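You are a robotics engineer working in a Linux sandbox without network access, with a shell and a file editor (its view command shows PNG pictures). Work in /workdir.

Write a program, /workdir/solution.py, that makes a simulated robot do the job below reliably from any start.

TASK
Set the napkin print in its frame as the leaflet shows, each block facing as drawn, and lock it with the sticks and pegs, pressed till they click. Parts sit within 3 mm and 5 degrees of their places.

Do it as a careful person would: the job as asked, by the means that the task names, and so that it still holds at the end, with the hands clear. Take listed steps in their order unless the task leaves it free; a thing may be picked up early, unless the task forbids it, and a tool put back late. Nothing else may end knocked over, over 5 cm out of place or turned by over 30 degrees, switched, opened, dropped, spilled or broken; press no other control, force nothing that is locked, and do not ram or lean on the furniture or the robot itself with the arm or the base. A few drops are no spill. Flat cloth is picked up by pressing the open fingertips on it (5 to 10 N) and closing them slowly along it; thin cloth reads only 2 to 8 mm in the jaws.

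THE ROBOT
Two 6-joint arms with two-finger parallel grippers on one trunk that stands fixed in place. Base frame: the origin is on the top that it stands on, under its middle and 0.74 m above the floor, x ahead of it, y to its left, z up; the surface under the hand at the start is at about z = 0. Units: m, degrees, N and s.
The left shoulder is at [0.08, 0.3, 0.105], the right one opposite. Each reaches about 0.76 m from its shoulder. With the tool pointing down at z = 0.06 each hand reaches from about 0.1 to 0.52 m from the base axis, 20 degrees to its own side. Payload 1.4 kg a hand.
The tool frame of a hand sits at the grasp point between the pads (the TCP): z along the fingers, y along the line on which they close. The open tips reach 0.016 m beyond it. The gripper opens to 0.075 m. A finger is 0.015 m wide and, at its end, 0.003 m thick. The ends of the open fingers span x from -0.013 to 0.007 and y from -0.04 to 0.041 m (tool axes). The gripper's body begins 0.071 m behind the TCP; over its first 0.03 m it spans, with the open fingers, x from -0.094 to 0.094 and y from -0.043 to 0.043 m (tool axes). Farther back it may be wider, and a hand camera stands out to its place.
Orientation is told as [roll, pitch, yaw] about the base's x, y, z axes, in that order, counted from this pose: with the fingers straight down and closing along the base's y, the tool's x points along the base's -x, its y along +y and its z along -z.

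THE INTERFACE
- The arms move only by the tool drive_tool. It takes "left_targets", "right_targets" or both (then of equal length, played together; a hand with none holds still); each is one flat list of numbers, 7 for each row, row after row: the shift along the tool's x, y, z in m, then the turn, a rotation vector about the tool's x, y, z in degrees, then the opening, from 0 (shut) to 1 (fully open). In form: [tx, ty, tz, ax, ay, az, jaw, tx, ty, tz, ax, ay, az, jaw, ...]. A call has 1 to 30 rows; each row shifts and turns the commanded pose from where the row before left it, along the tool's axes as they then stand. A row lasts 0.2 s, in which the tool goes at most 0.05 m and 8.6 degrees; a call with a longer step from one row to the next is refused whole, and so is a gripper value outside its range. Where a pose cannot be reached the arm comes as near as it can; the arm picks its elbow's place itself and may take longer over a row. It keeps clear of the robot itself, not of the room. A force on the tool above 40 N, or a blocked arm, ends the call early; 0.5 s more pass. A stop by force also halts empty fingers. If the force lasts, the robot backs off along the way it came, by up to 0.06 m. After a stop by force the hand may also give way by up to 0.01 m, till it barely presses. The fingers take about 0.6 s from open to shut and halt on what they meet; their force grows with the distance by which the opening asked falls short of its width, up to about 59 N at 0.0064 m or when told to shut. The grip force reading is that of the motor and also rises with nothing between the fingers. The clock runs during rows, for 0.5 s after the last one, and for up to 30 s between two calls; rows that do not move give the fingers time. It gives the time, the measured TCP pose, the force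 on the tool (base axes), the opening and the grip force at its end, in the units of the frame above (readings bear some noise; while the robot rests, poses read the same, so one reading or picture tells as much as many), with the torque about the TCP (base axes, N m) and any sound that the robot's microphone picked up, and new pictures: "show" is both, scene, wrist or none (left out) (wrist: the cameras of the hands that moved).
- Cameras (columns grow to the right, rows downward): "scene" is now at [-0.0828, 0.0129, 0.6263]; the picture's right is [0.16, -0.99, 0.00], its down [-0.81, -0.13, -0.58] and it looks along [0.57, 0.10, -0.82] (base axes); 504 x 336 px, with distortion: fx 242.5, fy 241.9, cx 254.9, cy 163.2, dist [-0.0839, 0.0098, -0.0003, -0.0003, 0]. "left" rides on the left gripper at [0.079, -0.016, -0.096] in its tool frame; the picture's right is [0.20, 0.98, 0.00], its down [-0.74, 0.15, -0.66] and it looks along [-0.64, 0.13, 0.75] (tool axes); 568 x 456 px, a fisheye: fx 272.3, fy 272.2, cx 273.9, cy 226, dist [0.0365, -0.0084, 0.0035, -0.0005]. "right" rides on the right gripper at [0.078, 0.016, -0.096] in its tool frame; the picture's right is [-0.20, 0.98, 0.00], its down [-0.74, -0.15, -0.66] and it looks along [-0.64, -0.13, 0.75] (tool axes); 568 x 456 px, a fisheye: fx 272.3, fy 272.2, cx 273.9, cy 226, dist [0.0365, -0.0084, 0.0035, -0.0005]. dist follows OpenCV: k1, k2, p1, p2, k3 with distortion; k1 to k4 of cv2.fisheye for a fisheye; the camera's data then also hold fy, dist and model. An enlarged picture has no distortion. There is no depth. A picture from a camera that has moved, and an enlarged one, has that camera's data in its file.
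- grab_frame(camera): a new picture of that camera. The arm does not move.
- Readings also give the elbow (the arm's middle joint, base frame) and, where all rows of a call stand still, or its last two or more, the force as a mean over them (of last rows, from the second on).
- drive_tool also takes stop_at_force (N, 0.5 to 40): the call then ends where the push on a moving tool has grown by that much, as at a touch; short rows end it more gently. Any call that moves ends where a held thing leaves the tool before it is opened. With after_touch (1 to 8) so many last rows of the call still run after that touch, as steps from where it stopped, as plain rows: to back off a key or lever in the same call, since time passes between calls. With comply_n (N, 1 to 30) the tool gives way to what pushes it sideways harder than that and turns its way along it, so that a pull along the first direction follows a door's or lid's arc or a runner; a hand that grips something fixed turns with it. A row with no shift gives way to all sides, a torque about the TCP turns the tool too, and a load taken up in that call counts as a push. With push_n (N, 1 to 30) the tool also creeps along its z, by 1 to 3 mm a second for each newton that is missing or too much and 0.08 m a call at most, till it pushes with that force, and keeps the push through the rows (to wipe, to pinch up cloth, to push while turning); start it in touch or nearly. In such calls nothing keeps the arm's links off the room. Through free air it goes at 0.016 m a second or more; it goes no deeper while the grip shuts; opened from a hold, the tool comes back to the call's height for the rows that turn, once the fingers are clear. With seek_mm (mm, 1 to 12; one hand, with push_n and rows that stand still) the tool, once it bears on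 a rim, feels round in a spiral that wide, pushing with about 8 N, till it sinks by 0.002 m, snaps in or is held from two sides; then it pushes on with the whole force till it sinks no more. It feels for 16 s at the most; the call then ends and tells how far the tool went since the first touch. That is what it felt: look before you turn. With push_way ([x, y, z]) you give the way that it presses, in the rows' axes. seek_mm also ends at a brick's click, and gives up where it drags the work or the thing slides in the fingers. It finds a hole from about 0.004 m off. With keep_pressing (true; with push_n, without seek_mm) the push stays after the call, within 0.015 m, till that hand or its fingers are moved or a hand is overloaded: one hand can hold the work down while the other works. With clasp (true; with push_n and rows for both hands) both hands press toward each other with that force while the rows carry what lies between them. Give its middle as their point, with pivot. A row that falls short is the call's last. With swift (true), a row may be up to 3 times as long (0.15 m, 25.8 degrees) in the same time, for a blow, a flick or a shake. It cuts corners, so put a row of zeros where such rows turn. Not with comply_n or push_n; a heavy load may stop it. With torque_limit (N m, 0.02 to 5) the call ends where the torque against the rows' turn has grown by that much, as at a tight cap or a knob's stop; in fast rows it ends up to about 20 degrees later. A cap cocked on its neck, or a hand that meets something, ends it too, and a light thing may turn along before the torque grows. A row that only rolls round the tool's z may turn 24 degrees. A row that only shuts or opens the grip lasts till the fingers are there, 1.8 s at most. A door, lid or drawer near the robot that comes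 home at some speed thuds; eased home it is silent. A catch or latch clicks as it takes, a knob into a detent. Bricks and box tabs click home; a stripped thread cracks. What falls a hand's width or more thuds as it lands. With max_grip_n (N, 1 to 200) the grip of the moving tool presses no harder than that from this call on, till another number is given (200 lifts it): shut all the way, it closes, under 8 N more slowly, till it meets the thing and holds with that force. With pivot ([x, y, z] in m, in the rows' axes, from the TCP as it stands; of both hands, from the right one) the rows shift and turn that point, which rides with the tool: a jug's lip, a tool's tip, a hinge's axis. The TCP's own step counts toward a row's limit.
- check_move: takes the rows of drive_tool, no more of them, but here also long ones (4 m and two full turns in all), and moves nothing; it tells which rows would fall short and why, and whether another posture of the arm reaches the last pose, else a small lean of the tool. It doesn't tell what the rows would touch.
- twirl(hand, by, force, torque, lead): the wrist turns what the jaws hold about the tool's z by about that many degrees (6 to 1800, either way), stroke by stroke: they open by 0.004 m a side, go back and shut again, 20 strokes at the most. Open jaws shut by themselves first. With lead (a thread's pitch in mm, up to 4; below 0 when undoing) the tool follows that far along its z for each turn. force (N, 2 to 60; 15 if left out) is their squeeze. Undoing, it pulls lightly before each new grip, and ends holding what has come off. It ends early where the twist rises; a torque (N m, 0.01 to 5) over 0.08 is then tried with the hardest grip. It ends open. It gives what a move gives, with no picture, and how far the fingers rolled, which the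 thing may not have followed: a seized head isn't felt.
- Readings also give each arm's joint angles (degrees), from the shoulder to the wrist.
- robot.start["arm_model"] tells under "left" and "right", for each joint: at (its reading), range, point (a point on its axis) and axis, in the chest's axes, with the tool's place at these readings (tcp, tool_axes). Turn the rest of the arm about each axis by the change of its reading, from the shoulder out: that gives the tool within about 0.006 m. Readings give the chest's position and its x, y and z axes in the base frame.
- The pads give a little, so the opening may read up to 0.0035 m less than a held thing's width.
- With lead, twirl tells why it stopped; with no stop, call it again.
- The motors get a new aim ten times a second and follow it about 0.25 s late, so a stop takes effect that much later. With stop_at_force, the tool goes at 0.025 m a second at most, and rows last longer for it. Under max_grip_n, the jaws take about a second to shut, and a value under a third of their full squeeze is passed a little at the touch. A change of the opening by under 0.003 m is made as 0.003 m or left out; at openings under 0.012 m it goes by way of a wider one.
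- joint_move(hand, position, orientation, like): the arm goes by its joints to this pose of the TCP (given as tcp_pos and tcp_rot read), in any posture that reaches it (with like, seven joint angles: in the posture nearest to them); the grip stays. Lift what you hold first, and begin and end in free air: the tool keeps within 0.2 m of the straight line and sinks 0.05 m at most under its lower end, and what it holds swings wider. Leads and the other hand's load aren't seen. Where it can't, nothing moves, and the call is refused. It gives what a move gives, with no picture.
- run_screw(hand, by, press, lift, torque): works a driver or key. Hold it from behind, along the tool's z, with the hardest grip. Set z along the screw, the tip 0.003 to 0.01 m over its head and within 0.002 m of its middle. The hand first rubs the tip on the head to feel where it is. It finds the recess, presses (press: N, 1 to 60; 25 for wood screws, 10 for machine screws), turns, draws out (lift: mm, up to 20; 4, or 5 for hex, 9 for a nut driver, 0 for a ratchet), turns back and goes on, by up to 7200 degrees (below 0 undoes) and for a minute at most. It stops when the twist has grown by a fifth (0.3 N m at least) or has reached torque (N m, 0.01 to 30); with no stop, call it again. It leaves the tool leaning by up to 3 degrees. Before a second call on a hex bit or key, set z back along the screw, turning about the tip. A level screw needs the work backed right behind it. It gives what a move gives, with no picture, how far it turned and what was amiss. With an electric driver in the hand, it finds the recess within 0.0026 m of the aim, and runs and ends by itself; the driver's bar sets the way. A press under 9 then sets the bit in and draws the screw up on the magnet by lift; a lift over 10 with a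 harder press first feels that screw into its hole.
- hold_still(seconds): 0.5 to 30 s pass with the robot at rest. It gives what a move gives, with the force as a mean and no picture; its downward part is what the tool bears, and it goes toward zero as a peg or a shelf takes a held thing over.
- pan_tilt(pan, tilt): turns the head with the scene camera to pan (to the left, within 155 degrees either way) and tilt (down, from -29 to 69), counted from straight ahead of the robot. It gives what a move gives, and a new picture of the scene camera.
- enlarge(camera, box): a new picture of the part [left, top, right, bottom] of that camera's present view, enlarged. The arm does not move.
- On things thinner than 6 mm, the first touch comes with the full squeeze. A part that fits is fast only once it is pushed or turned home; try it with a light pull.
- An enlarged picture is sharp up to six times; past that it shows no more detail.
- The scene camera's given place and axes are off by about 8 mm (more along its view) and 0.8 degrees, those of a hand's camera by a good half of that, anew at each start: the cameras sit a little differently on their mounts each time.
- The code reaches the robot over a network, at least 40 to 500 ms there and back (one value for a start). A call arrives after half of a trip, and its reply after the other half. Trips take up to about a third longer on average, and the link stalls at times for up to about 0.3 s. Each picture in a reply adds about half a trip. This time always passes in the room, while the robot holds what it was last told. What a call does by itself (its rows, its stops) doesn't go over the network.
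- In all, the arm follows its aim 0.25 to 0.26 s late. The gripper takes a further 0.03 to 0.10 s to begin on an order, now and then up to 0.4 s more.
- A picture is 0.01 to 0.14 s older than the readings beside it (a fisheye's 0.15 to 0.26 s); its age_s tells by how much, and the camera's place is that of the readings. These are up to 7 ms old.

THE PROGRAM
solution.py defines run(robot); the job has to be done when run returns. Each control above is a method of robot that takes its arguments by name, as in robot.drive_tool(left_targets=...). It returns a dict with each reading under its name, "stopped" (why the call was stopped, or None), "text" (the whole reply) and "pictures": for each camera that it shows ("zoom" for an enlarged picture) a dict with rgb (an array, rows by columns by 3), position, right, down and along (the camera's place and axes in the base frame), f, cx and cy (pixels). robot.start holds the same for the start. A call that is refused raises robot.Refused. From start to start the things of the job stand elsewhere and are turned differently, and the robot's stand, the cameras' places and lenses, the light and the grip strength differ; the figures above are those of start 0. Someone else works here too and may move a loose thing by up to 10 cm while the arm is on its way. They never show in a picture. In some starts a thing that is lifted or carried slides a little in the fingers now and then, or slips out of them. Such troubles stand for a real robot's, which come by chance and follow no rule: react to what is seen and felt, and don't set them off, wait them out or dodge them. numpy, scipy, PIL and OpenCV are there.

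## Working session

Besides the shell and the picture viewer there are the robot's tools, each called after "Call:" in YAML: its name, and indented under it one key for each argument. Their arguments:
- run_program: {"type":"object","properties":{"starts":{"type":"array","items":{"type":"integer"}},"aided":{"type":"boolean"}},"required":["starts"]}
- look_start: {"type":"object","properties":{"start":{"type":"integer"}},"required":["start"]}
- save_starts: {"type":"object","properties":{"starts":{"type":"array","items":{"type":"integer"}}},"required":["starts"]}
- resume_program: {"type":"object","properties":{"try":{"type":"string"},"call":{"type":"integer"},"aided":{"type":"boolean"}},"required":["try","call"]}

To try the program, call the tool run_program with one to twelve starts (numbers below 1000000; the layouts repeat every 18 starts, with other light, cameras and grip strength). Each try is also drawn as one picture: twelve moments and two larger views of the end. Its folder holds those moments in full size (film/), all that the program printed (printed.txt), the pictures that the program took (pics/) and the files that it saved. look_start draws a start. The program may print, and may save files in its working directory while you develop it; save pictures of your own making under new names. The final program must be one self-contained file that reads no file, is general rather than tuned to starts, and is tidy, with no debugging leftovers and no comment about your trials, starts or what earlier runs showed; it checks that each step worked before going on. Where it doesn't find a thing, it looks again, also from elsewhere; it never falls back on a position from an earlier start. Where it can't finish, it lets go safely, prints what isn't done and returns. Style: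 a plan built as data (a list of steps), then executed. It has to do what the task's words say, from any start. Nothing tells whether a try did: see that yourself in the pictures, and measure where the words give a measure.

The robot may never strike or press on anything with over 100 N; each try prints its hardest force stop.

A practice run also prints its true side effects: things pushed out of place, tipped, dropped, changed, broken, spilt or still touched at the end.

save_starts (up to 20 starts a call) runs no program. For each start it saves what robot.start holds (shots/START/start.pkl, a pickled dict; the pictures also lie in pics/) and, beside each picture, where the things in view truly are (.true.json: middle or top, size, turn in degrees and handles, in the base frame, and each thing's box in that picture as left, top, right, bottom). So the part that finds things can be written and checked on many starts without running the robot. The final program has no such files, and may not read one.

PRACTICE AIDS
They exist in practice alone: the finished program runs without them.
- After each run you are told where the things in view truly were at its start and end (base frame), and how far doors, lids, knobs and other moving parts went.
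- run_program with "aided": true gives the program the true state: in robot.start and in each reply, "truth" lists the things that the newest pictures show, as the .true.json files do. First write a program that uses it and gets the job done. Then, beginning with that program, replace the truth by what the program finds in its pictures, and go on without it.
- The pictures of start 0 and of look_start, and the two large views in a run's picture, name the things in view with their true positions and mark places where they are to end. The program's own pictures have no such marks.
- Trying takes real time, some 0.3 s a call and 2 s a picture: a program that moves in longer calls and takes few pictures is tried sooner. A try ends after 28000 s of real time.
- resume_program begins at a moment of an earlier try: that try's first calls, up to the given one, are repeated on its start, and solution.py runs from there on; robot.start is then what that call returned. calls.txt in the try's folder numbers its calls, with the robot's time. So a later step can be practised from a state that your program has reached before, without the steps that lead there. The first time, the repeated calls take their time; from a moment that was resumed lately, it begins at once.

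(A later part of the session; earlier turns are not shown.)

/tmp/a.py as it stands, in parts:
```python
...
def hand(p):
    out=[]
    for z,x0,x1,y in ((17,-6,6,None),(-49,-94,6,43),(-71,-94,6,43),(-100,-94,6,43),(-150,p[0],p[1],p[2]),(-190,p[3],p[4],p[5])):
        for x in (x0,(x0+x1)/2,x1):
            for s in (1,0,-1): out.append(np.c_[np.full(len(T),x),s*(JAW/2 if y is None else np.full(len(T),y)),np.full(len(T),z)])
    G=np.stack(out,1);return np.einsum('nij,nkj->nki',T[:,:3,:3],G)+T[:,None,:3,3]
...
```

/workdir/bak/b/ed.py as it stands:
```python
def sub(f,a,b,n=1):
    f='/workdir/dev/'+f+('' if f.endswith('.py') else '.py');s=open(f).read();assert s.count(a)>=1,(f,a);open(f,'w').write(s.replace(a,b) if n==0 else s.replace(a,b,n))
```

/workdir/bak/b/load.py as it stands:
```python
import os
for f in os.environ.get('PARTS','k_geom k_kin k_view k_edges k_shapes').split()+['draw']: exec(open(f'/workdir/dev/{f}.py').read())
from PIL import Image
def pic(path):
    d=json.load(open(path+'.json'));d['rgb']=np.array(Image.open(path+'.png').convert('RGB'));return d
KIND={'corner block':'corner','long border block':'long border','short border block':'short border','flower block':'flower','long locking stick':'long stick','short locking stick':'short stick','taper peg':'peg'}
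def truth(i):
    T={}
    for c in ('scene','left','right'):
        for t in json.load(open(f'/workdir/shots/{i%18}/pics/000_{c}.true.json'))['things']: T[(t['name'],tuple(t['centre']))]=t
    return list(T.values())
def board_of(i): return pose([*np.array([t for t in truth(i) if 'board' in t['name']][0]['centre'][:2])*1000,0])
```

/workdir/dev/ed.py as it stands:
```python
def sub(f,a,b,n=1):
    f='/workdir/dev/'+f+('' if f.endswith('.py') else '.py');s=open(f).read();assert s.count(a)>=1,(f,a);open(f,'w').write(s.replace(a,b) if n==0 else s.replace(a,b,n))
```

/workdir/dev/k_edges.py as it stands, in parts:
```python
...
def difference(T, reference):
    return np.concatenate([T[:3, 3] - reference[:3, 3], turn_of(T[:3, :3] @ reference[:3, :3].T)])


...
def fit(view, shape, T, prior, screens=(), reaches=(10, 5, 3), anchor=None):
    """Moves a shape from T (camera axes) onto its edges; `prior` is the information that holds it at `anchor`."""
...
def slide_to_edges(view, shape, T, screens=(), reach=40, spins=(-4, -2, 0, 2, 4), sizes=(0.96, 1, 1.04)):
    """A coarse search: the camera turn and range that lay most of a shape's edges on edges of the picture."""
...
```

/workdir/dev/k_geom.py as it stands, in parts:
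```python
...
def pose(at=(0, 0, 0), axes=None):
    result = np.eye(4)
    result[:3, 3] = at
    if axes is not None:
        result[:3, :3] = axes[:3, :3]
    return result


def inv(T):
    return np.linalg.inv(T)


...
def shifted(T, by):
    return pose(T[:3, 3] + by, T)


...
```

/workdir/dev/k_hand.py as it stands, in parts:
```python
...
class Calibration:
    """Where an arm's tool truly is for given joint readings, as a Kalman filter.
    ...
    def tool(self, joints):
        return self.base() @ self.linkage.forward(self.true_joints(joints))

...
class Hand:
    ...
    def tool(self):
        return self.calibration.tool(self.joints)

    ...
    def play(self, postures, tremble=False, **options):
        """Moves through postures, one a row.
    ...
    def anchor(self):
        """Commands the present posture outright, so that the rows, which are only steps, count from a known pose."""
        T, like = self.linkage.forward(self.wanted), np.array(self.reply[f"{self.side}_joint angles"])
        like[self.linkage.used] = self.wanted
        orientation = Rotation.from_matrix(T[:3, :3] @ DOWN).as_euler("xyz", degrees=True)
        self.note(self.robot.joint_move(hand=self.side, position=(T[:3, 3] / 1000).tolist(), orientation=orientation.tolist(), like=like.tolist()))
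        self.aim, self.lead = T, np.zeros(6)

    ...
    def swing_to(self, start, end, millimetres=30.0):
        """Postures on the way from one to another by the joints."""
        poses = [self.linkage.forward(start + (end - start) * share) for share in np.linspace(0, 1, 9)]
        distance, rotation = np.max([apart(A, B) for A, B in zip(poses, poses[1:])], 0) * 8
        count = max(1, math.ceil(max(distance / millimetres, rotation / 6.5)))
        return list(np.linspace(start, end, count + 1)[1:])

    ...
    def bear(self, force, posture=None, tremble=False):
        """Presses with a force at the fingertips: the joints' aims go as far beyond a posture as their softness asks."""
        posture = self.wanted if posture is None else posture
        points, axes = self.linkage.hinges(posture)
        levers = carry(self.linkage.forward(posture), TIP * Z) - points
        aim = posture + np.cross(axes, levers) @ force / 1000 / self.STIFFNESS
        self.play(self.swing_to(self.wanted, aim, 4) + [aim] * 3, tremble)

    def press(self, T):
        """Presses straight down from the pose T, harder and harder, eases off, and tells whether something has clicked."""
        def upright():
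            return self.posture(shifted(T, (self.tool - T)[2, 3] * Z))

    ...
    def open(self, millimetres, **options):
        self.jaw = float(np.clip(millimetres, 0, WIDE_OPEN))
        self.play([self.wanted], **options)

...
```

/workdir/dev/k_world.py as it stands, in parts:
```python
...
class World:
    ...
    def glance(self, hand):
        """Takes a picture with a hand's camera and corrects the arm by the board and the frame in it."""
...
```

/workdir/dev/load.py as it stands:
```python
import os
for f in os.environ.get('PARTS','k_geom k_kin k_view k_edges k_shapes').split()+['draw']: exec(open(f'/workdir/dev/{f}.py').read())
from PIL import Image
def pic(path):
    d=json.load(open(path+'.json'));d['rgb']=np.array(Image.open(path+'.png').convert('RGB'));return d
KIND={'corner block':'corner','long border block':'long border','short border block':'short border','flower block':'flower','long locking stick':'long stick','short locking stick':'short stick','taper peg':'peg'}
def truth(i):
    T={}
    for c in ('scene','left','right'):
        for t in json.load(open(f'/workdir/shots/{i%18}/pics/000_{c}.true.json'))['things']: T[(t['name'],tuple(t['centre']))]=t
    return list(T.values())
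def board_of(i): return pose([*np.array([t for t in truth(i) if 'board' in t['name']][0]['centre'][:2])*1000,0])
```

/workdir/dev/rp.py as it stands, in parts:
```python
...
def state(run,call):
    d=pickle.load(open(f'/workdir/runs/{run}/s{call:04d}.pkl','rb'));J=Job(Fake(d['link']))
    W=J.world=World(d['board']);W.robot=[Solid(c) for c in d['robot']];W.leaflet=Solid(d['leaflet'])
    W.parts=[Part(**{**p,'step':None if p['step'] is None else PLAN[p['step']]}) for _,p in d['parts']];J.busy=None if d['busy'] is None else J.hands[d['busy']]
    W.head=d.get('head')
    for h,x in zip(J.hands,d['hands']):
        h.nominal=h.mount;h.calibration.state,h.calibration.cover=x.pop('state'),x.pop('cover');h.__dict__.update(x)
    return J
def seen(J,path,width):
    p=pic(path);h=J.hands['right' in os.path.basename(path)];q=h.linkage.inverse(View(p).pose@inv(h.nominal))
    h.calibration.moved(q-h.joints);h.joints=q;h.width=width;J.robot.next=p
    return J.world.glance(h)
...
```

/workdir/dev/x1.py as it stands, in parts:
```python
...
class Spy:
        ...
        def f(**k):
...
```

```bash
cd /workdir; head -70 runs/044_start269/log.txt; ls runs/044_start269/pics | head -100 | tr '\n' ' '; cat dev/k_shapes.py | sed -n 1,110p
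```

```text
    anchor left 2 [-0.3 -1.1 -1.9 -0.2  0.3 -0.2] -> [ 0.3  0.3 -0.8 -0.1  0.3 -0.2]
    anchor right 4 [-0.6  0.  -2.7  0.2  0.2  0.2] -> [-0.3 -0.6  0.4 -0.1  0.2 -0. ]
SURVEY 13 missing {} placed 0 v001
      lag [2.  0.4]
  fingers 0.92
      lag [2.2 0.3]
      glance l 22 0.75 [ 8.2  6.8 -1.   2.4  1.4 -1.1]
      lag [1.8 0.4]
      glance l 26 0.87 [ 0.6 -1.8 -0.7 -0.1 -0.5  0.1]
      lag [0.7 0.3]
      glance l 30 0.89 [ 3.7  0.8 -2.1  0.3  0.2  0.4]
      lag [0.7 0.3]
      glance l 34 0.68 [-1.6  1.7 -4.8  0.4  0.5 -0.4]
      lag [1.  0.2]
      glance l 38 0.78 [ 0.1  0.2 -0.2 -0.2  0.   0.2]
      lag [1.6 0.1]
      glance l 42 0.85 [ 1.   1.3 -0.   0.1 -0.1 -0.1]
      lag [1.6 0.2]
      lag [2.  0.2]
  fingers 0.9
      lag [0.9 0.3]
      glance r 54 0.69 [ 5.1 -0.5 -0.1 -2.8  1.6  2.3]
      lag [1.8 0.4]
      glance r 58 0.71 [ 3.1 -2.8 -0.3 -0.  -0.  -0.5]
      lag [3.1 0.6]
      glance r 62 0.66 [-0.3  2.3  0.3 -0.2 -0.1 -0. ]
      lag [1.8 0.4]
      glance r 66 0.62 [-1.8 -2.2 -1.6 -0.5  0.4 -0.4]
      lag [0.4 0.2]
      glance r 70 0.64 [ 0.7  0.4  0.7  0.4 -0.   0.1]
      lag [1.3 0.4]
      glance r 74 0.66 [-0.4 -1.6 -0.4 -0.1  0.2 -0.2]
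FETCH far left corner call 74 t 147.0 cpu 36
  pick corner right cost 2.4 at [149.6  15.8  11.6] lean 0 0 tip 11.6 to [49.5 73.5 21.5] final
      lag [1.1 0.1]
      glance r 80 0.65 [ 2.9 -2.6 -2.  -0.9 -0.5  0. ]
    examine corner 0.83 [-0.   7.7 -0.  -0.  -0.  -0.3]  v002
FETCH far left corner call 80 t 153.6 cpu 37
  pick corner left cost 2.5 at [418.8  79.6  20.6] lean 0 0 tip 20.6 to [49.5 73.5 21.5] final
      lag [2.2 0.7]
      lag [2.1 0.5]
      glance l 90 0.83 [ 1.   2.4  1.1 -0.3 -0.2  0.3]
    examine corner 0.92 [-0.2  0.6  0.   0.  -0.   0.3]  v003
      glance l 94 0.84 [-0.2 -0.3 -0.3 -0.1  0.   0.1]
    examine corner 0.92 [ 0.2  0.5 -0.   0.  -0.   0.9]  v004
      lag [1.5 0.5]
      glance l 100 0.81 [ 0.9 -0.4 -0.5 -0.2 -0.  -0.1]
    grip 0.9 [ 1.   0.1 -2.1  0.1  0.5 -0. ] w 22.6 v005
      glance l 105 0.78 [ 0.6 -0.3 -0.7 -0.  -0.1  0. ]
    grip 0.89 [-0.  -0.  -0.1 -0.  -0.1  0.1] w 22.6 v006
      glance l 109 0.78 [-0.2 -1.2  0.1 -0.2 -0.  -0.1]
    examine corner 0.89 [-2.8 -0.3  0.  -0.   0.  -0.4]  v007
    misfit far left corner [-4.6 -1.3  0.   0.5]
PUSH far left corner (np.int64(0),) call 109
    chose left push the far left corner [321.7 -30.4  23.9] z [ 20.8  -0.1 -97.8] y [97.8 -0.4 20.8] 0.1
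      lag [1.1 0.3]
      glance l 114 0.87 [ 0.6 -0.2 -0.2 -0.1  0.2 -0.1]
      bear [ 2. -0.  0.] tip off [2.9 0.1 0.9] force [-1.8  0.3  0.2]   41.4
      glance l 120 0.88 [ 1.3  0.3 -0.5 -0.1  0.1  0.1]
    examine corner 0.86 [ 0.6 -0.6 -0.  -0.  -0.   0.2]  v008
    misfit far left corner [ 0.6 -1.9 -0.   0.2]
FETCH far border call 120 t 231.6 cpu 38
  pick long border right cost 2.4 at [131.3 142.5  11.6] lean 0 0 tip 11.6 to [49.5 12.  21.5] final
      lag [4.2 0.4]
      lag [2.5 0.2]
      glance r 129 0.89 [ 1.1 -0.1 -0.9 -0.1 -0.3 -0.1]
    examine long border 0.8 [ 1.1  7.  -0.3 -0.1 -0.1 -0.2]  v009
FETCH far border call 129 t 256.8 cpu 40
  pick long border right cost 2.7 at [132.4 149.5  11.2] lean 0 0 tip 11.2 to [49.5 12.  21.5] final
      lag [2.8 0.3]
000_left.json 000_left.png 000_right.json 000_right.png 000_scene.json 000_scene.png 007_scene.json 007_scene.png 008_zoom.json 008_zoom.png 009_zoom.json 009_zoom.png 010_zoom.json 010_zoom.png 011_zoom.json 011_zoom.png 012_zoom.json 012_zoom.png 013_zoom.json 013_zoom.png 014_zoom.json 014_zoom.png 015_zoom.json 015_zoom.png 020_left.json 020_left.png 021_zoom.json 021_zoom.png 026_left.json 026_left.png 031_left.json 031_left.png 036_left.json 036_left.png 041_left.json 041_left.png 046_left.json 046_left.png 051_left.json 051_left.png 060_right.json 060_right.png 061_zoom.json 061_zoom.png 066_right.json 066_right.png 071_right.json 071_right.png 076_right.json 076_right.png 080_right.json 080_right.png 085_right.json 085_right.png 090_right.json 090_right.png 096_right.json 096_right.png 1006_scene.json 1006_scene.png 1007_zoom.json 1007_zoom.png 1008_zoom.json 1008_zoom.png 1009_zoom.json 1009_zoom.png 1010_zoom.json 1010_zoom.png 1011_zoom.json 1011_zoom.png 1012_zoom.json 1012_zoom.png 1013_zoom.json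 1013_zoom.png 1014_zoom.json 1014_zoom.png 1020_right.json 1020_right.png 1025_right.json 1025_right.png 1027_right.json 1027_right.png 1034_right.json 1034_right.png 1055_scene.json 1055_scene.png 1056_zoom.json 1056_zoom.png 1057_zoom.json 1057_zoom.png 1058_zoom.json 1058_zoom.png 1059_zoom.json 1059_zoom.png 1060_zoom.json 1060_zoom.png 1061_zoom.json 1061_zoom.png 1062_zoom.json 1062_zoom.png class Shape:
    """A rigid thing: the edges by which it is seen and the convex solids that it fills."""

    def __init__(self, rows, solids, colour=None, paint=None):
        """`paint` holds points at which its `colour` shows."""
        self.rows, self.solids, self.colour, self.paint = np.vstack(rows), solids, colour, paint
        self.corners = np.vstack([solid.corners for solid in solids])
        self.half = np.abs(self.corners).max(0)
        self.skin = np.vstack([self.corners, np.unique(box_edges(-self.half, self.half)[:, POINT], axis=0)])

    def edges(self, eye):
        return self.rows

    def image(self, view, distance):
        """The form of a picture in which its edges show best."""
        return view.log


def leaf(start, end, width):
    start, end, t = np.array(start, float), np.array(end, float), np.arange(12) / 6
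    across = unit(end - start)[::-1] * [1, -1]
    return start + np.outer(1 - np.abs(1 - t), end - start) + np.outer(width * np.sin(np.pi * t), across)


def bar(left, bottom, right, top):
    return np.array([(left, bottom), (right, bottom), (right, top), (left, top)], float)


def ring(centre, radius, contrast):
    ways = [turn(a * Z) @ X for a in range(0, 360, 24)]
    return [edge(centre + radius * u - 0.1 * np.cross(Z, u), centre + radius * u + 0.1 * np.cross(Z, u), u, [Z],
                 contrast) for u in ways]


class Block(Shape):
    """A wooden printing block with a raised, inked pattern on its +z face."""

    def __init__(self, length, width, ink, contrast, pattern):
        half = np.array([length / 2 - 0.2, width / 2 - 0.2, 11.6])
        rows = [box_edges(-half, half - 1.2 * Z, 0.6, 2.5 if length < 50 else 3.5)]
        for outline in pattern:
            for a, b in zip(outline, np.roll(outline, -1, 0)):
                out = unit([b[1] - a[1], a[0] - b[0], 0])
                rows += [edge((*a, z), (*b, z), out, (Z, side), contrast) for z, side in ((11.6, -out), (10.4, out))]
        paint = [(*(point + outline.mean(0)) / 2, 11.6) for outline in pattern[1:] for point in outline]
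        super().__init__(rows, [box(-half, half)], ink, np.array(paint))
        self.outline = rows[0]

    def edges(self, eye):
        """The pattern does not count when it is seen nearly edge-on."""
        return self.rows if angle(eye - self.half * Z, Z) < 76 else self.outline


def border_block(length):
    leaves = [leaf((x, -9.5), (x, 5.5), 4) for x in range(6 - length // 2, length // 2, 12)]
    return Block(length, 24, "blue", (1, 0.7, 0.1), [bar(1 - length / 2, 6.5, length / 2 - 1, 10.5)] + leaves)


def corner_block():
    angle_bar = np.array([(-10.5, -11), (-6.5, -11), (-6.5, 6.5), (11, 6.5), (11, 10.5), (-10.5, 10.5)])
    return Block(24, 24, "red", (0.3, 1, 0.7), [angle_bar, leaf((-5, 5), (9.2, -9.2), 5)])


def flower_block():
    leaves = [leaf((x, side * 1.1), (x + 14, side * 17), 3.5) for x in (-36, -22, -8) for side in (1, -1)]
    ways = [(turn(a * Z) @ X)[:2] for a in range(36, 360, 72)]
    petals = [leaf((28.2, 0) + 3.5 * u, (28.2, 0) + 16.1 * u, 4.75) for u in ways]
    return Block(96, 48, "green", (1, 0.5, 0.5), [bar(-42.2, -1, 13, 1)] + leaves + petals)


def stick(length):
    half = np.array([length / 2, 5, 9])
    outline = box_edges(-half, half, 1, 2.5, ((-1, 0.6, 0.6), (-0.6, 1, 0.3)))
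    return Shape([outline], [box(-half, half)], "brown", np.outer(np.linspace(-0.48, 0.48, 20), length * X))


class Peg(Shape):
    """A turned brass peg; its pilot points along -z."""

    PROFILE = ((-23.5, 2.8), (-22.2, 3.8), (-16.6, 3.8), (-16.5, 5.3), (-2.5, 5.9), (10.5, 5.9), (10.6, 10.3),
               (21.3, 10.3), (23.5, 6.5))
    GOLD = (0.0, 0.0, 1.0)

    def __init__(self):
        ways = [turn(a * Z) @ X for a in range(0, 360, 30)]
        parts = (self.PROFILE[:3], self.PROFILE[3:6], self.PROFILE[6:])
        solids = [Solid([r * u + z * Z for z, r in part for u in ways]) for part in parts]
        super().__init__([np.zeros((0, WEIGHT + 1))], solids, "gold", np.array(list(itertools.product((-2, 2), (-2, 2), range(-20, 21, 4)))))
        self.skin = np.array([np.interp(z, *np.transpose(self.PROFILE)) * u + z * Z for z in np.linspace(-23.5, 23.5, 22) for u in ways])

    def image(self, view, distance):
        """How little yellow each pixel is, with the brass's highlights painted over."""
        yellow = view.log[..., 1] - view.log[..., 2]
        yellow = np.minimum(yellow, np.percentile(yellow[::4, ::4][view.valid[::4, ::4] > 0], 15) + 0.8)
        return -cv2.morphologyEx(yellow, cv2.MORPH_CLOSE, disc(round(2.2 * view.focal[0] / distance)))[..., None] * np.float32(self.GOLD)

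    def edges(self, eye):
        rows, bearing, distance = [], heading(eye), math.hypot(*eye[:2])
        for (z0, r0), (z1, r1) in zip(self.PROFILE, self.PROFILE[1:]):
            if z1 - z0 > 3:
                limb = math.degrees(math.acos(np.clip((r0 + (r1 - r0) * (eye[2] - z0) / (z1 - z0)) / distance, -1, 1)))
                for u in turn(np.outer([bearing - limb, bearing + limb], Z)) @ X:
                    rows.append(edge(r0 * u + z0 * Z, r1 * u + z1 * Z, u, (), self.GOLD, 1, 1.6))
        for (z, r), way, arc in ((self.PROFILE[0], -1, 3), (self.PROFILE[6], -1, 7), (self.PROFILE[7], 1, 7)):
            side = bearing + (180 if way * (eye[2] - z) > 0 else 0)
            for a in np.linspace(-75, 75, 2 * arc + 1):
                if r < 4 or abs(a) > 40 or (way > 0 and abs(eye[2] - z) > 0.3 * distance):
                    u = turn((side + a) * Z) @ X
                    point, along = r * u + z * Z, 0.1 * np.cross(Z, u)
                    rows.append(edge(point - along, point + along, way * Z, (), self.GOLD))
```

```bash
cd /workdir; sed -n 110,200p dev/k_shapes.py; python - <<'E'
import cv2
a=[cv2.imread(f'/workdir/runs/044_start269/pics/{n}_right.png') for n in ('066','071','076','080')]
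import numpy as np
cv2.imwrite('/workdir/pics/m.png',np.vstack([np.hstack(a[:2]),np.hstack(a[2:])]))
E
```

```text
                    rows.append(edge(point - along, point + along, way * Z, (), self.GOLD))
        if abs(eye[2]) <= 0.3 * distance:
            across = 5 * turn((bearing + 90) * Z) @ X
            rows.append(edge(23.5 * Z - across, 23.5 * Z + across, Z, (), self.GOLD, 1, 1.6))
        return np.vstack(rows)


PEG_LYING, PILOT = pose(8 * Z, turn(80 * Y)), 7.0

# The frame's axes: x away from the robot, y to the left, z up from its underside.
FRAME_INNER, FRAME_OUTER, FLOOR, RIM = np.array([61.5, 85.5]), np.array([71.5, 95.5]), 9.9, 19.0
HOLES = np.array([(-51.8, 13.0, FLOOR), (13.0, -75.8, FLOOR)])


def frame_shape():
    rows, solids = [], [box((*-FRAME_OUTER, 0), (*FRAME_OUTER, FLOOR))]
    for hole in HOLES:
        rows += ring(hole, 4.5, BRIGHTER)
    for out in (X, -X, Y, -Y):
        along = np.abs(np.cross(Z, out))

        def line(half, z):
            middle, arm = out * (half @ np.abs(out[:2])) + z * Z, along * (half @ along[:2] - 1)
            return middle - arm, middle + arm

        for ends, side, facing, contrast, weight in (
                (line(FRAME_INNER + 0.1, RIM), out, -out, BRIGHTER, 1), (line(FRAME_INNER, FLOOR - 0.2), -out, -out, BRIGHTER, 1),
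                (line(FRAME_OUTER - 0.2, RIM), -out, out, BRIGHTER, 1), (line(FRAME_OUTER, 0), out, out, BRIGHTER, 0.4),
                (line(FRAME_INNER, RIM), out, out, ANY, 0.15), (line(FRAME_OUTER, RIM), out, -out, ANY, 0.25)):
            rows.append(edge(*ends, side, [facing], contrast, weight, 4))
        inner = FRAME_INNER * np.abs(out[:2]) + FRAME_OUTER * along[:2]
        solids.append(Solid([p for half in (inner, FRAME_OUTER) for z in (FLOOR, RIM) for p in line(half + along[:2], z)]))
    return Shape(rows, solids)


# The board's axes: as the frame's, from the middle of its underside. It carries a rack for the pegs.
BOARD_HALF, BOARD_TOP = np.array([135.0, 400.0]), 9.0
RACK_LOW, RACK_HIGH = np.array([45.0, -370, BOARD_TOP]), np.array([85.0, -270, 21])
RACK_HOLES = np.array([(65.0, -295, 21), (65.0, -345, 21)])
FRAME_ON_BOARD = pose((-35, 0, BOARD_TOP))


def board_shape():
    felt = bar(*(4 - BOARD_HALF), *(BOARD_HALF - 4))
    rows = [edge((*a, BOARD_TOP), (*b, BOARD_TOP), (b[1] - a[1], a[0] - b[0], 0), [Z], (1, 0.6, 0.1), 1, 6)
            for a, b in zip(felt, np.roll(felt, -1, 0))]
    outer = bar(*-BOARD_HALF, *BOARD_HALF)
    for a, b in zip(outer, np.roll(outer, -1, 0)):
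        out = (b[1] - a[1], a[0] - b[0], 0)
        rows += [edge((*a, z), (*b, z), out, [out], contrast, 0.4, 6) for z, contrast in ((BOARD_TOP, DARKER), (0, BRIGHTER))]
    rows += [box_edges(RACK_LOW, RACK_HIGH, 0.6, 4)] + ring(RACK_HOLES[0], 4.7, BRIGHTER) + ring(RACK_HOLES[1], 4.7, BRIGHTER)
    return Shape(rows, [box((*-BOARD_HALF, 0), (*BOARD_HALF, BOARD_TOP)), box(RACK_LOW, RACK_HIGH)])


def post(x, y, radius, height):
    return Solid([radius * turn(a * Z) @ X + (x, y, z) for a in range(0, 360, 45) for z in (0, height)])


def leaflet_shape():
    """The leaflet leans back; its axes start at the middle of its foot."""
    ends, up = [210 * Y, -210 * Y], np.array([190.0, 0, 265])
    rows = [edge(*ends, X, (), (0, 0.3, 1), 1, 6)] + [edge(end, end + 0.15 * up, -end, (), (0, 0.3, 1), 1, 4) for end in ends]
    return Shape(rows, [Solid([end + corner for end in ends for corner in (0 * X, up - 25 * X, up * X)])])


class Group(Shape):
    """Several shapes at fixed poses, seen as one."""

    def __init__(self, members):
        self.members = members
        self.solids = [solid.moved(T) for shape, T in members for solid in shape.solids]

    def edges(self, eye):
        rows = [shape.edges(carry(inv(T), eye)).copy() for shape, T in self.members]
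        for own, (_, T) in zip(rows, self.members):
            own[:, POINT] = carry(T, own[:, POINT])
            for columns in (ALONG, SIDE, FACE_A, FACE_B):
                own[:, columns] = own[:, columns] @ T[:3, :3].T
        return np.vstack(rows)


SHAPES = {"corner": corner_block(), "short border": border_block(48), "long border": border_block(96),
          "flower": flower_block(), "short stick": stick(95), "long stick": stick(170), "peg": Peg()}
FRAME, BOARD, LEAFLET = frame_shape(), board_shape(), leaflet_shape()


ROBOT_STAND = [post(0, 0, 48, 700), post(60, 300, 40, 130), post(60, -300, 40, 130)]
DRESS_FORM = post(285, 470, 200, 800)  # In the board's axes: it stands beyond the far left corner.
```

View /workdir/pics/m.png

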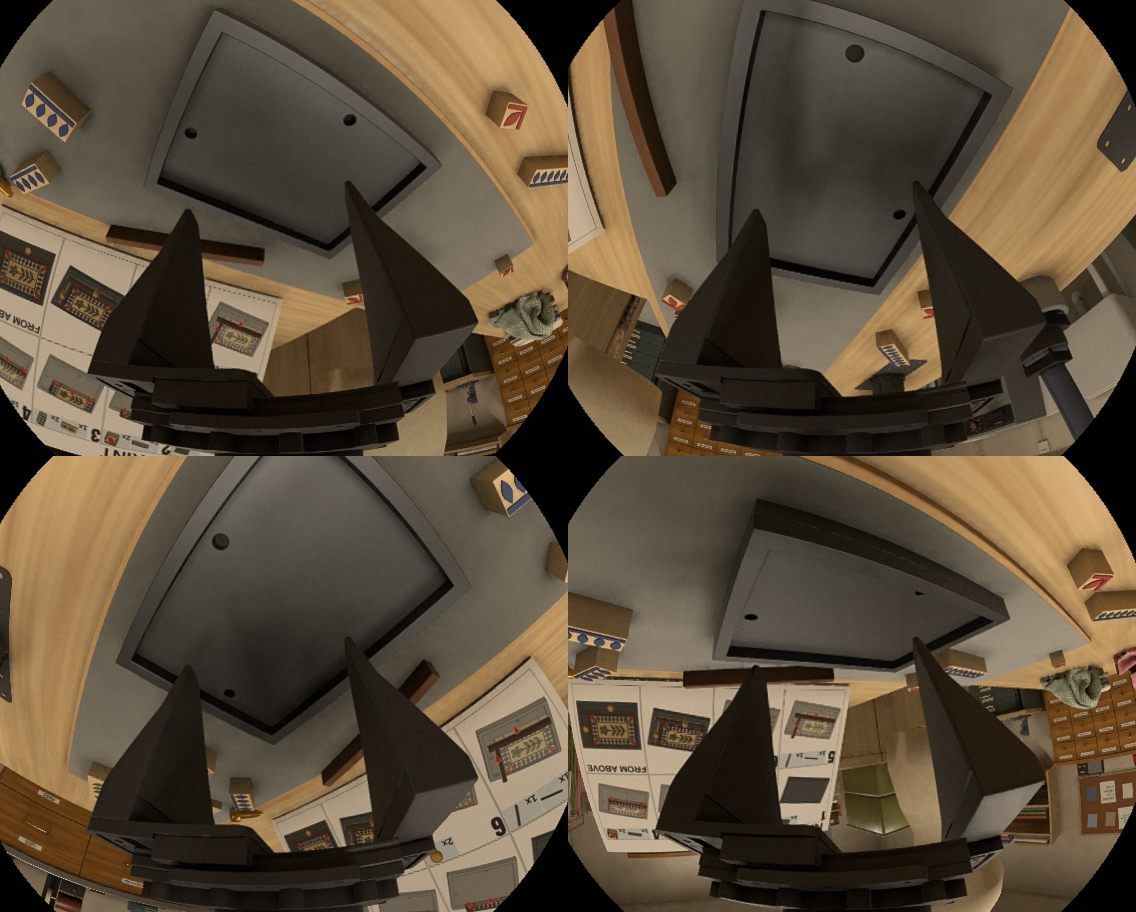

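```bash
cd /workdir; cp -r dev bak/d; cat > dev/cal.py <<'E'
exec(open('/workdir/dev/rp.py').read())
import sys,re,time
def calpics(run,side):
    fs=sorted(glob.glob(f'/workdir/runs/{run}/pics/*.png'),key=lambda f:int(os.path.basename(f).split('_')[0]))
    out=[]
    for a,b in zip(fs,fs[1:]):
        if a.endswith(side+'.png') and not os.path.basename(a).startswith('000') and not b.endswith('zoom.png'): out.append(a[:-4])
    return out
if __name__=='__main__':
  for run in sys.argv[1:]:
    call=min(int(f[-8:-4]) for f in glob.glob(f'/workdir/runs/{run}/s*.pkl'))
    J=state(run,call)
    for h in J.hands:
        old=h.calibration;h.calibration=Calibration(h.linkage);ms=[];t=time.time()
        for p in calpics(run,h.side)[:6]:
            g=seen(J,p,75);ms.append(g.match)
        print(run,h.side[0],np.array2string(np.array(ms),precision=2),difference(h.tool,old.tool(h.joints)),round(time.time()-t,1),flush=True)
E
python dev/cal.py 044_start269 044_start268 044_start265
```

```text
044_start269 l [0.75 0.87 0.89 0.68 0.78 0.85] [ 0.7  1.  -0.  -0.  -0.1  0. ] 2.3
044_start269 r [0.87 0.88 0.88 0.8  0.89 0.8 ] [-0.3 -9.6 -0.4  0.2  0.1  0.1] 1.2
044_start268 l [0.81 0.86 0.83 0.79 0.85 0.84] [-0.3  0.3 -0.2  0.1 -0.  -0.1] 2.2
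044_start268 r [0.72 0.85 0.81 0.68 0.74 0.71] [ 0.5  0.3  0.5 -0.   0.  -0. ] 1.2
044_start265 l [0.84 0.9  0.85 0.79 0.83 0.79] [-0.6  0.1 -0.6  0.2 -0.2 -0.2] 2.4
044_start265 r [0.8  0.88 0.86 0.66 0.82 0.81] [-0.2 -0.6 -0.2 -0.1 -0.  -0. ] 1.4
```

```bash
cd /workdir; cat > dev/cal2.py <<'E'
exec(open('/workdir/dev/cal.py').read().split("if __name__")[0])
rng=np.random.default_rng(0);bad=n=0
for run in sys.argv[1:]:
    call=min(int(f[-8:-4]) for f in glob.glob(f'/workdir/runs/{run}/s*.pkl'))
    J=state(run,call)
    for h in J.hands:
        res=[];t=time.time()
        for k in range(7):
            h.calibration=Calibration(h.linkage);ms=[]
            if k: h.calibration.state[:6]=rng.normal(0,0.8,6);h.calibration.state[18:21]=rng.normal(0,4,3)
            for p in calpics(run,h.side)[:3]:
                g=seen(J,p,75);ms.append(g.match)
            res.append(ms)
        res=np.array(res);lo=res.max(0)-res;b=(lo[:,1:].mean(1)>0.08).sum();bad+=b;n+=len(res)
        print(run,h.side[0],np.array2string(res.max(0),precision=2),'first bad',(lo[:,0]>0.08).sum(),'bad',b,round(time.time()-t,1),flush=True)
print(bad,n)
E
(python dev/cal2.py $(ls runs | grep ^044) > /tmp/a1.txt &  python dev/cal2.py $(ls runs | grep ^043) > /tmp/a2.txt; wait); cat /tmp/a1.txt /tmp/a2.txt
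```

```text
044_start261 l [0.88 0.91 0.87] first bad 1 bad 1 8.6
044_start261 r [0.83 0.87 0.85] first bad 2 bad 2 7.8
044_start262 l [0.84 0.86 0.84] first bad 0 bad 0 8.1
044_start262 r [0.7  0.81 0.76] first bad 0 bad 0 7.2
044_start263 l [0.82 0.85 0.89] first bad 0 bad 0 7.2
044_start263 r [0.77 0.75 0.8 ] first bad 0 bad 0 8.4
044_start264 l [0.78 0.83 0.83] first bad 0 bad 0 7.4
044_start264 r [0.84 0.84 0.79] first bad 0 bad 0 7.4
044_start265 l [0.84 0.9  0.86] first bad 1 bad 1 6.9
044_start265 r [0.82 0.88 0.86] first bad 0 bad 0 5.8
044_start266 l [0.84 0.83 0.82] first bad 0 bad 0 6.7
044_start266 r [0.71 0.84 0.8 ] first bad 0 bad 0 7.7
044_start267 l [0.83 0.82 0.8 ] first bad 0 bad 0 8.0
044_start267 r [0.82 0.9  0.85] first bad 1 bad 0 8.3
044_start268 l [0.81 0.86 0.83] first bad 4 bad 4 12.2
044_start268 r [0.75 0.85 0.82] first bad 0 bad 0 7.4
044_start269 l [0.76 0.87 0.89] first bad 0 bad 0 7.3
044_start269 r [0.87 0.88 0.89] first bad 2 bad 2 7.5
044_start270 l [0.82 0.84 0.84] first bad 0 bad 0 7.9
044_start270 r [0.79 0.82 0.83] first bad 0 bad 0 7.9
044_start276 l [0.81 0.82 0.77] first bad 2 bad 2 8.4
044_start276 r [0.86 0.89 0.81] first bad 0 bad 0 7.5
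12 154
043_start252 l [0.82 0.84 0.8 ] first bad 0 bad 0 8.3
043_start252 r [0.89 0.91 0.88] first bad 0 bad 0 8.2
043_start253 l [0.64 0.85 0.82] first bad 1 bad 6 8.5
043_start253 r [0.78 0.87 0.81] first bad 1 bad 1 6.3
043_start254 l [0.74 0.82 0.75] first bad 0 bad 0 7.2
043_start254 r [0.88 0.87 0.9 ] first bad 1 bad 1 8.3
043_start255 l [0.83 0.84 0.83] first bad 0 bad 0 8.3
043_start255 r [0.86 0.92 0.83] first bad 0 bad 0 7.2
043_start256 l [0.79 0.81 0.79] first bad 0 bad 0 6.3
043_start256 r [0.85 0.92 0.86] first bad 0 bad 0 5.5
043_start257 l [0.77 0.84 0.81] first bad 4 bad 4 6.3
043_start257 r [0.76 0.85 0.82] first bad 0 bad 0 7.3Traceback (most recent call last):
  File "/workdir/dev/cal2.py", line 4, in <module>
    call=min(int(f[-8:-4]) for f in glob.glob(f'/workdir/runs/{run}/s*.pkl'))
ValueError: min() iterable argument is empty
```

```bash
cd /workdir; cat > /tmp/e.py <<'E'
from ed import sub
sub('k_world','''        axes = np.kron(np.eye(2), glance.camera[:3, :3])
        doubt = hand.calibration.doubt(hand.joints)
        prior = axes.T @ inv(doubt) @ axes
        found = fit(view, group, expected, prior, screens, (8, 4, 3))
        if found.match < 0.55 or np.trace(doubt[:3, :3]) > 25:
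            start = slide_to_edges(view, group, expected, screens, 51)
            found = max(found, fit(view, group, start, prior, screens, (12, 8, 5, 3), expected), key=by_match)
''','''        axes = np.kron(np.eye(2), glance.camera[:3, :3])

        def fitted(start, doubt, reaches):
            return fit(view, group, start, axes.T @ inv(doubt) @ axes, screens, reaches, expected)

        doubt = hand.calibration.doubt(hand.joints)
        found = fitted(expected, doubt, (8, 4, 3))
        if found.match < 0.55 or np.trace(doubt[:3, :3]) > 25 or not hand.calibrated:
            found = max(found, fitted(slide_to_edges(view, group, expected, screens, 51), doubt, (12, 8, 5, 3)), key=by_match)
        if not hand.calibrated:
            # The frame's walls have parallel edges, so a fit may be one edge off, and with it all that was learnt.
            afresh, other = Calibration(hand.linkage), found
            for stride in (12, 8, 5):
                starts = [other.pose @ pose(way * stride) for way in np.vstack([self.frame[:3, :3].T, -self.frame[:3, :3].T])]
                other = max([other] + [fitted(T, afresh.doubt(hand.joints), (8, 4, 3)) for T in starts], key=by_match)
            if other.match > found.match + 0.05:
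                found, hand.calibration.cover = other, afresh.cover
''')
E
PYTHONPATH=dev python /tmp/e.py
sed -i 's/h.nominal=h.mount;h.calibration.state/h.nominal=h.mount;h.calibrated=True;h.calibration.state/' dev/rp.py
sed -i 's/h.calibration=Calibration(h.linkage);ms=\[\]$/h.calibration=Calibration(h.linkage);h.calibrated=False;ms=[]/' dev/cal2.py
sed -i 's/h.calibration=Calibration(h.linkage);ms=\[\];/h.calibration=Calibration(h.linkage);h.calibrated=False;ms=[];/' dev/cal.py
(python dev/cal2.py 044_start261 044_start265 044_start268 044_start269 > /tmp/a1.txt &  python dev/cal2.py 043_start253 043_start254 043_start257 044_start276 > /tmp/a2.txt; wait); cat /tmp/a1.txt /tmp/a2.txt
```

```text
044_start261 l [0.88 0.91 0.87] first bad 0 bad 0 30.9
044_start261 r [0.83 0.87 0.85] first bad 0 bad 0 27.2
044_start265 l [0.87 0.9  0.86] first bad 0 bad 0 29.2
044_start265 r [0.83 0.88 0.86] first bad 0 bad 0 28.8
044_start268 l [0.83 0.87 0.83] first bad 0 bad 0 31.2
044_start268 r [0.76 0.85 0.82] first bad 0 bad 0 29.5
044_start269 l [0.76 0.87 0.89] first bad 0 bad 0 34.5
044_start269 r [0.87 0.88 0.89] first bad 0 bad 0 31.0
0 56
043_start253 l [0.79 0.85 0.82] first bad 0 bad 0 29.5
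043_start253 r [0.77 0.87 0.81] first bad 0 bad 0 28.1
043_start254 l [0.74 0.82 0.75] first bad 0 bad 0 30.4
043_start254 r [0.89 0.87 0.9 ] first bad 0 bad 0 29.8
043_start257 l [0.77 0.84 0.81] first bad 0 bad 0 31.6
043_start257 r [0.77 0.85 0.82] first bad 0 bad 0 30.5
044_start276 l [0.79 0.82 0.77] first bad 0 bad 0 33.3
044_start276 r [0.86 0.89 0.81] first bad 0 bad 0 29.6
0 56
```

```bash
cd /workdir; grep -n "STOP" -B22 -A22 runs/044_start265/log.txt | cut -c1-220 | head -90; grep -h "bear \[" runs/04[34]*/log.txt | grep -v "\[-0. -0. -2.\]" | grep snap | cut -c1-170 | head -50
```

```text
305-    examine peg 0.84 [-3.5 -1.8 -0.1  0.  -0.  -0.6]  v077
306-FETCH right peg call 567 t 1050.0 cpu 63
307-  pick peg left cost 3.9 at [429.6 -70.4  16.9] lean 35 45 tip 16.4 to [ 13.  -75.8  26.4] final
308-      lag [5.3 0.3]
309-      lag [1.1 0.5]
310-      glance l 577 0.84 [ 1.5  0.7  0.3  0.1 -0.3  0.1]
311-    examine peg 0.85 [-0.9  0.1 -0.  -0.   0.   0.7]  v078
312-      glance l 584 0.94 [ 1.7  0.   0.7 -0.1 -0.4  0.1]
313-    examine peg 0.84 [ 0.1  0.1  0.  -0.   0.  -0.1]  v079
314-      lag [4.4 0.8]
315-      glance l 593 0.77 [ 0.4 -0.4  0.1 -0.1 -0.1 -0. ]
316-    grip 0.75 [-1.2  0.2  3.1  0.   0.7 -0. ] w 19.6 v080
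317-    sight 0.78 0.86 [-1.1  3.1  1.4  0.1 -0.8 -0. ] v081
318-      height over 6.3 [-6.6 -3.8]
319-      bear [ -0.  -0. -12.] tip off [-0.8  3.  -2. ] force [-1.   0.1 11.1]  [  5.5 -76.5  29.8] 64.2
320-      bear [-0. -0. -2.] tip off [1.  0.6 1.2] force [-1.   0.9  1.1]  [  7.4 -79.   32.9] 67.3
321-      height over 6.5 [-5.7 -3.2]
322-    sight 0.48 0.83 [ 0.4 -0.5  0.   0.  -0.1  0. ] v082
323-      bear [ -0.  -0. -12.] tip off [-0.4  3.6 -5.1] force [-1.2  1.  10.8]  [ 12.3 -72.1  27.3] 61.4
324-      bear [ -0.  -0. -10.] tip off [0.2 2.5 0.8] force [ 0.1 -0.8 10.9]  [ 13.  -73.4  28.3] 62.3
325-      bear [ -0.  -0. -15.] tip off [-1.6  4.5 -3.1] force [-1.4  2.2 16.6]  [ 11.  -72.4  25.3] 59.5
326-      NEW 616 heard snap
327:      STOP 616 stopped in row 13 (left hand): the arm was blocked; the commanded pose is now the measured one
328-   !! play Trouble('the left arm was stopped: stopped in row 13 (left hand): the arm was blocked; the commanded pose is now the measured one')
329-   !! bear Trouble('the left arm was stopped: stopped in row 13 (left hand): the arm was blocked; the commanded pose is now the measured one')
330-   !! fetch Trouble('the left arm was stopped: stopped in row 13 (left hand): the arm was blocked; the commanded pose is now the measured one')
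331-    anchor left 618 [ 0.1  0.2 -0.   0.  -0.1  0.1] -> [ 0.3 -0.   0.5 -0.1 -0.1  0.1]
332:      STOP 619 stopped in row 17 (left hand): the held thing left the tool; the commanded pose is now the measured one
333-   !! play Trouble('the left arm was stopped: stopped in row 17 (left hand): the held thing left the tool; the commanded pose is now the measured one')
334-      lag [2.6 0.2]
      bear [ -0.  -0. -20.] tip off [ 2.7 -2.1 -4.9] force [-1.1 -1.  19.9] snap [-52.2   8.8  21.2] 55.7
      bear [0. 0. 0.] tip off [0.5 2.1 5.3] force [-1.2 -2.3 -0.7] snap [-52.6  13.1  26.4] 60.9
      bear [ -0.  -0. -12.] tip off [-0.8 -1.7 -1.7] force [-0.5 -1.4 13. ] snap [  7.3 -75.4  31.5] 65.7
      bear [ -0.  -0. -12.] tip off [-0.4  0.3 -8.4] force [0.  0.9 8. ] snap [ 12.4 -75.7  24.1] 59.0
      bear [0. 0. 0.] tip off [1.4 2.5 3. ] force [-2.2 -2.5  0.8] snap [ 14.3 -73.3  27.3] 62.0
      bear [ -0.  -0. -20.] tip off [-3.5 -6.9 -4.8] force [-1.1 -0.6 19.6] snap [-54.    8.7  22.9] 56.3
      bear [0. 0. 0.] tip off [-0.4  0.   3.8] force [-1.9 -2.3 -1.1] snap [-52.2  13.1  26.7] 60.0
      bear [ -0.  -0. -12.] tip off [-1.7 -1.7 -1. ] force [ 2.1  0.3 12.5] snap [  1.9 -79.9  31.3] 62.9
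      bear [ -0.  -0. -15.] tip off [-2.4 -4.2 -4. ] force [-0.5  0.2 15.5] snap [ 11.2 -79.1  23.5] 55.6
      bear [0. 0. 0.] tip off [-0.7  0.1  3.4] force [-0.2 -0.4 -0.7] snap [ 12.3 -75.6  27. ] 59.0
      bear [ -0.  -0. -20.] tip off [-2.1 -5.4 -4.6] force [-0.2 -1.  19.6] snap [-53.    9.8  21.6] 55.4
      bear [0. 0. 0.] tip off [-0.5 -0.4  5.1] force [-0.3 -0.8  0.1] snap [-52.4  12.7  26.7] 60.5
      bear [ -0.  -0. -12.] tip off [-0.5 -1.7 -2. ] force [-0.9  0.1 10.9] snap [  2.8 -79.9  29. ] 63.7
      bear [ -0.  -0. -15.] tip off [-1.9 -2.7 -4.4] force [-0.4 -0.6 14.3] snap [ 10.3 -75.7  22.4] 55.8
      bear [0. 0. 0.] tip off [-1.  -0.3  4.1] force [-2.  -1.3 -0.5] snap [ 10.9 -74.   26.5] 59.8
      bear [ -0.  -0. -15.] tip off [-0.2  1.8 -3.3] force [-0.8  1.8 15.2] snap [-52.3  14.3  23.5] 58.0
      bear [0. 0. 0.] tip off [ 0.2 -0.5  3.4] force [ 0.8  1.6 -0.4] snap [-51.7  12.4  27.1] 61.4
      bear [ -0.  -0. -20.] tip off [-1.7 -5.1 -5. ] force [ 0.6  0.4 20.9] snap [ 11.7 -79.2  21.3] 54.5
      bear [0. 0. 0.] tip off [0.1 0.  5.2] force [1.4 0.2 1.4] snap [ 13.1 -75.7  26.6] 59.6
      bear [ -0.  -0. -15.] tip off [ 2.   1.5 -4. ] force [-0.4 -0.1 16.1] snap [-50.3  14.3  23.3] 58.1
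      bear [0. 0. 0.] tip off [-0.6 -0.9  3.5] force [4.1 0.7 2.5] snap [-52.5  12.1  26.8] 61.5
      bear [ -0.  -0. -15.] tip off [ 0.2 -2.2 -5. ] force [-0.6 -0.3 14.5] snap [ 13.1 -77.3  23.8] 59.0
      bear [0. 0. 0.] tip off [-0.9 -0.5  2.7] force [-3.6 -2.3 -2.1] snap [ 12.1 -76.2  26.6] 61.7
      bear [ -0.  -0. -15.] tip off [ 0.4 -3.2 -4.5] force [ 1.1  0.9 14.9] snap [-51.5  10.7  22.9] 55.3
      bear [0. 0. 0.] tip off [-0.4 -0.8  4. ] force [ 2.3  1.9 -0.4] snap [-52.1  12.2  27. ] 59.3
      bear [ -0.  -0. -12.] tip off [ 0.4 -2.2 -0.8] force [-1.4 -1.1 11.5] snap [  4.3 -81.8  32.2] 65.2
      bear [ -0.  -0. -15.] tip off [-1.7 -4.9 -4.2] force [-0.8  0.5 14.1] snap [ 14.4 -79.3  23.2] 57.2
      bear [0. 0. 0.] tip off [-2.2 -1.1  2.8] force [-1.6 -1.  -1.5] snap [ 13.2 -76.8  26.1] 60.0
      bear [ -0.  -0. -20.] tip off [ 1.1  2.6 -3.2] force [ 0.3 -0.4 20.4] snap [-51.2  14.7  24.9] 59.3
      bear [0. 0. 0.] tip off [-0.2 -0.5  1.9] force [0.4 1.  0.2] snap [-52.1  12.5  26.9] 61.2
      bear [ -0.  -0. -15.] tip off [ 0.7 -1.1 -4. ] force [-2.5 -0.6 14.8] snap [ 13.6 -76.7  23.2] 58.0
      bear [0. 0. 0.] tip off [-0.1 -0.1  3.4] force [-0.1 -0.4  0.1] snap [ 12.7 -75.9  26.6] 61.3
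      bear [ -0.  -0. -15.] tip off [-1.  -3.9 -4.1] force [ 1.1  0.6 15.6] snap [-53.1   9.8  23.3] 58.8
      bear [0. 0. 0.] tip off [ 1.8 -0.5  3.5] force [ 0.1  0.8 -0.9] snap [-50.   12.4  26.9] 62.2
      bear [ -0.  -0. -20.] tip off [ 3.5  4.2 -4.6] force [-2.1 -0.1 19.9] snap [ 15.2 -73.1  22.8] 57.0
      bear [0. 0. 0.] tip off [-0.1 -0.4  4.2] force [-3.3  1.6 -1.6] snap [ 12.8 -76.2  27. ] 61.2
      bear [ -0.  -0. -20.] tip off [-0.1 -5.4 -4.9] force [-0.4 -0.1 20.5] snap [-52.5   9.5  21.7] 56.2
      bear [0. 0. 0.] tip off [0.3 0.2 4.7] force [1.8 1.4 0.6] snap [-51.5  13.3  26.4] 60.8
      bear [ -0.  -0. -15.] tip off [-1.3  3.2 -4.2] force [ 0.4  0.8 15.4] snap [ 11.4 -73.8  23.3] 57.4
      bear [0. 0. 0.] tip off [0.5 0.7 3.2] force [-1.8  1.  -0.5] snap [ 13.6 -75.3  26.5] 60.6
      bear [ -0.  -0. -20.] tip off [-1.4 -5.7 -4.2] force [-0.7 -1.3 19.6] snap [-54.   11.8  23.8] 59.9
      bear [0. 0. 0.] tip off [ 0.9 -1.4  3.2] force [ 0.3 -0.1 -0.7] snap [-52.1  13.8  27.1] 63.0
      bear [ -0.  -0. -12.] tip off [-0.2 -0.5 -2.2] force [-1.5  0.1 12.8] snap [  4.5 -78.3  26.8] 69.2
      bear [ -0.  -0. -20.] tip off [-1.2 -3.  -3.9] force [-0.1 -0.7 20.8] snap [ 13.3 -79.3  22.1] 60.8
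      bear [0. 0. 0.] tip off [ 0.1 -1.1  4.6] force [3.1 0.1 1.4] snap [ 14.  -78.7  26.7] 65.3
      bear [ -0.  -0. -20.] tip off [ 3.3 -2.9 -3.7] force [ 0.5 -0.2 20.9] snap [-50.   11.6  23.8] 58.2
      bear [0. 0. 0.] tip off [ 0.8 -1.2  2.8] force [1.2 1.1 1.2] snap [-50.9  11.8  26.7] 61.0
      bear [ -0.  -0. -20.] tip off [-3.8  3.1 -4.8] force [-1.2  0.8 20.6] snap [ 11.2 -73.3  20.5] 53.6
      bear [0. 0. 0.] tip off [-1.5 -2.1  5.7] force [-2.4  4.   0.2] snap [ 11.6 -78.1  26.3] 59.4
      bear [ -0.  -0. -15.] tip off [-2.1 -1.3 -4.5] force [-0.1 -0.  14.8] snap [-53.6  11.3  22.8] 56.6
```

```bash
cd /workdir; cat > /tmp/e.py <<'E'
from ed import sub
sub('k_hand','''    def catch_up(self):''','''    def relax(self):
        """Aims the arm at where it stands, so that it presses on nothing."""
        self.play(self.swing_to(self.wanted, self.joints, 8))
        with contextlib.suppress(self.robot.Refused):
            self.anchor()

    def catch_up(self):''')
sub('k_hand','''                self.bear(-force * Z, upright() - drift)
                drift += 0.5 * (self.joints - upright())
''','''                try:
                    self.bear(-force * Z, upright() - drift)
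                    drift += 0.5 * (self.joints - upright())
                except Trouble:
                    self.relax()
''')
sub('k_job','''            hand.play(hand.swing_to(hand.wanted, hand.joints, 8))
            with contextlib.suppress(self.robot.Refused):
                hand.anchor()
''','''            hand.relax()
''')
sub('k_job','''        hand.heard, rise = "", [touching, shifted(touching, 4 * Z)]
''','''        rise = [touching, shifted(touching, 4 * Z)]
''')
sub('k_job','''                hand.held.locked = hand.press(rise[0])
                return
''','''                hand.press(rise[0])
                return
''')
sub('k_job','''        part = hand.held
        {"peg": self.lower_peg, "long stick": self.lower_long_stick}.get(step.kind, self.lower_block)(step, hand, release)
''','''        part, hand.heard = hand.held, ""
        try:
            {"peg": self.lower_peg, "long stick": self.lower_long_stick}.get(step.kind, self.lower_block)(step, hand, release)
        except Trouble:
            if not hand.clicked:
                raise
            hand.relax()
        part.locked = step.kind == "peg" and hand.clicked
''')
sub('k_job','''or "snap" in hand.heard:''','''or hand.clicked:''')
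sub('k_hand','''            if "snap" not in self.heard and np''','''            if not self.clicked and np''')
sub('k_hand','''        self.bear(0 * Z, upright())
        return "snap" in self.heard
''','''        self.bear(0 * Z, upright())
''')
sub('k_hand','''"""Presses straight down from the pose T, harder and harder, eases off, and tells whether something has clicked."""''','''"""Presses straight down from the pose T, harder and harder until something clicks, and eases off."""''')
sub('k_hand','''    def height_over(self, T):''','''    @property
    def clicked(self):
        return "snap" in self.heard

    def height_over(self, T):''')
sub('k_job','''        part.locked = hand.width > 15 and hand.press(hand.tool)
''','''        if hand.width > 15:
            hand.press(hand.tool)
        part.locked = hand.clicked
''')
E
PYTHONPATH=dev python /tmp/e.py; cat dev/r.sh dev/b.sh; grep -n FETCH runs/044_start265/log.txt | tail -8; grep -n FETCH runs/044_start276/log.txt | tail -5
```

```text
#!/bin/bash
# usage: r.sh [NNN_startK CALL [LIMIT]]  -> spy build that resumes there
cd /workdir/dev
if [ -n "$1" ]; then P=$(printf "/workdir/runs/%s/s%04d.pkl" $1 $2); ls $P >/dev/null; sed -i "s#^_run=run;RESUME=.*#_run=run;RESUME='$P'#" x1.py; else sed -i "s#^_run=run;RESUME=.*#_run=run;RESUME=None#" x1.py; fi
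sed -i "s#^LIMIT=.*#LIMIT=${3:-9999}#" x1.py
./b.sh x1 $X
#!/bin/bash
/workdir/dev/mk.sh k_geom k_kin k_view k_edges k_shapes k_hand k_world k_find k_plan k_steps k_job k_run "$@"
169:FETCH near border call 310 t 553.9 cpu 46
192:FETCH near right corner call 353 t 628.2 cpu 47
215:FETCH short stick call 395 t 702.8 cpu 51
224:FETCH short stick call 409 t 730.7 cpu 51
247:FETCH long stick call 447 t 794.3 cpu 55
272:FETCH near peg call 488 t 876.6 cpu 59
294:FETCH right peg call 531 t 979.4 cpu 61
306:FETCH right peg call 567 t 1050.0 cpu 63
268:FETCH short stick call 477 t 873.0 cpu 72
292:FETCH long stick call 517 t 947.2 cpu 73
304:FETCH long stick call 537 t 979.9 cpu 75
329:FETCH near peg call 581 t 1068.4 cpu 77
352:FETCH right peg call 624 t 1172.9 cpu 79
```

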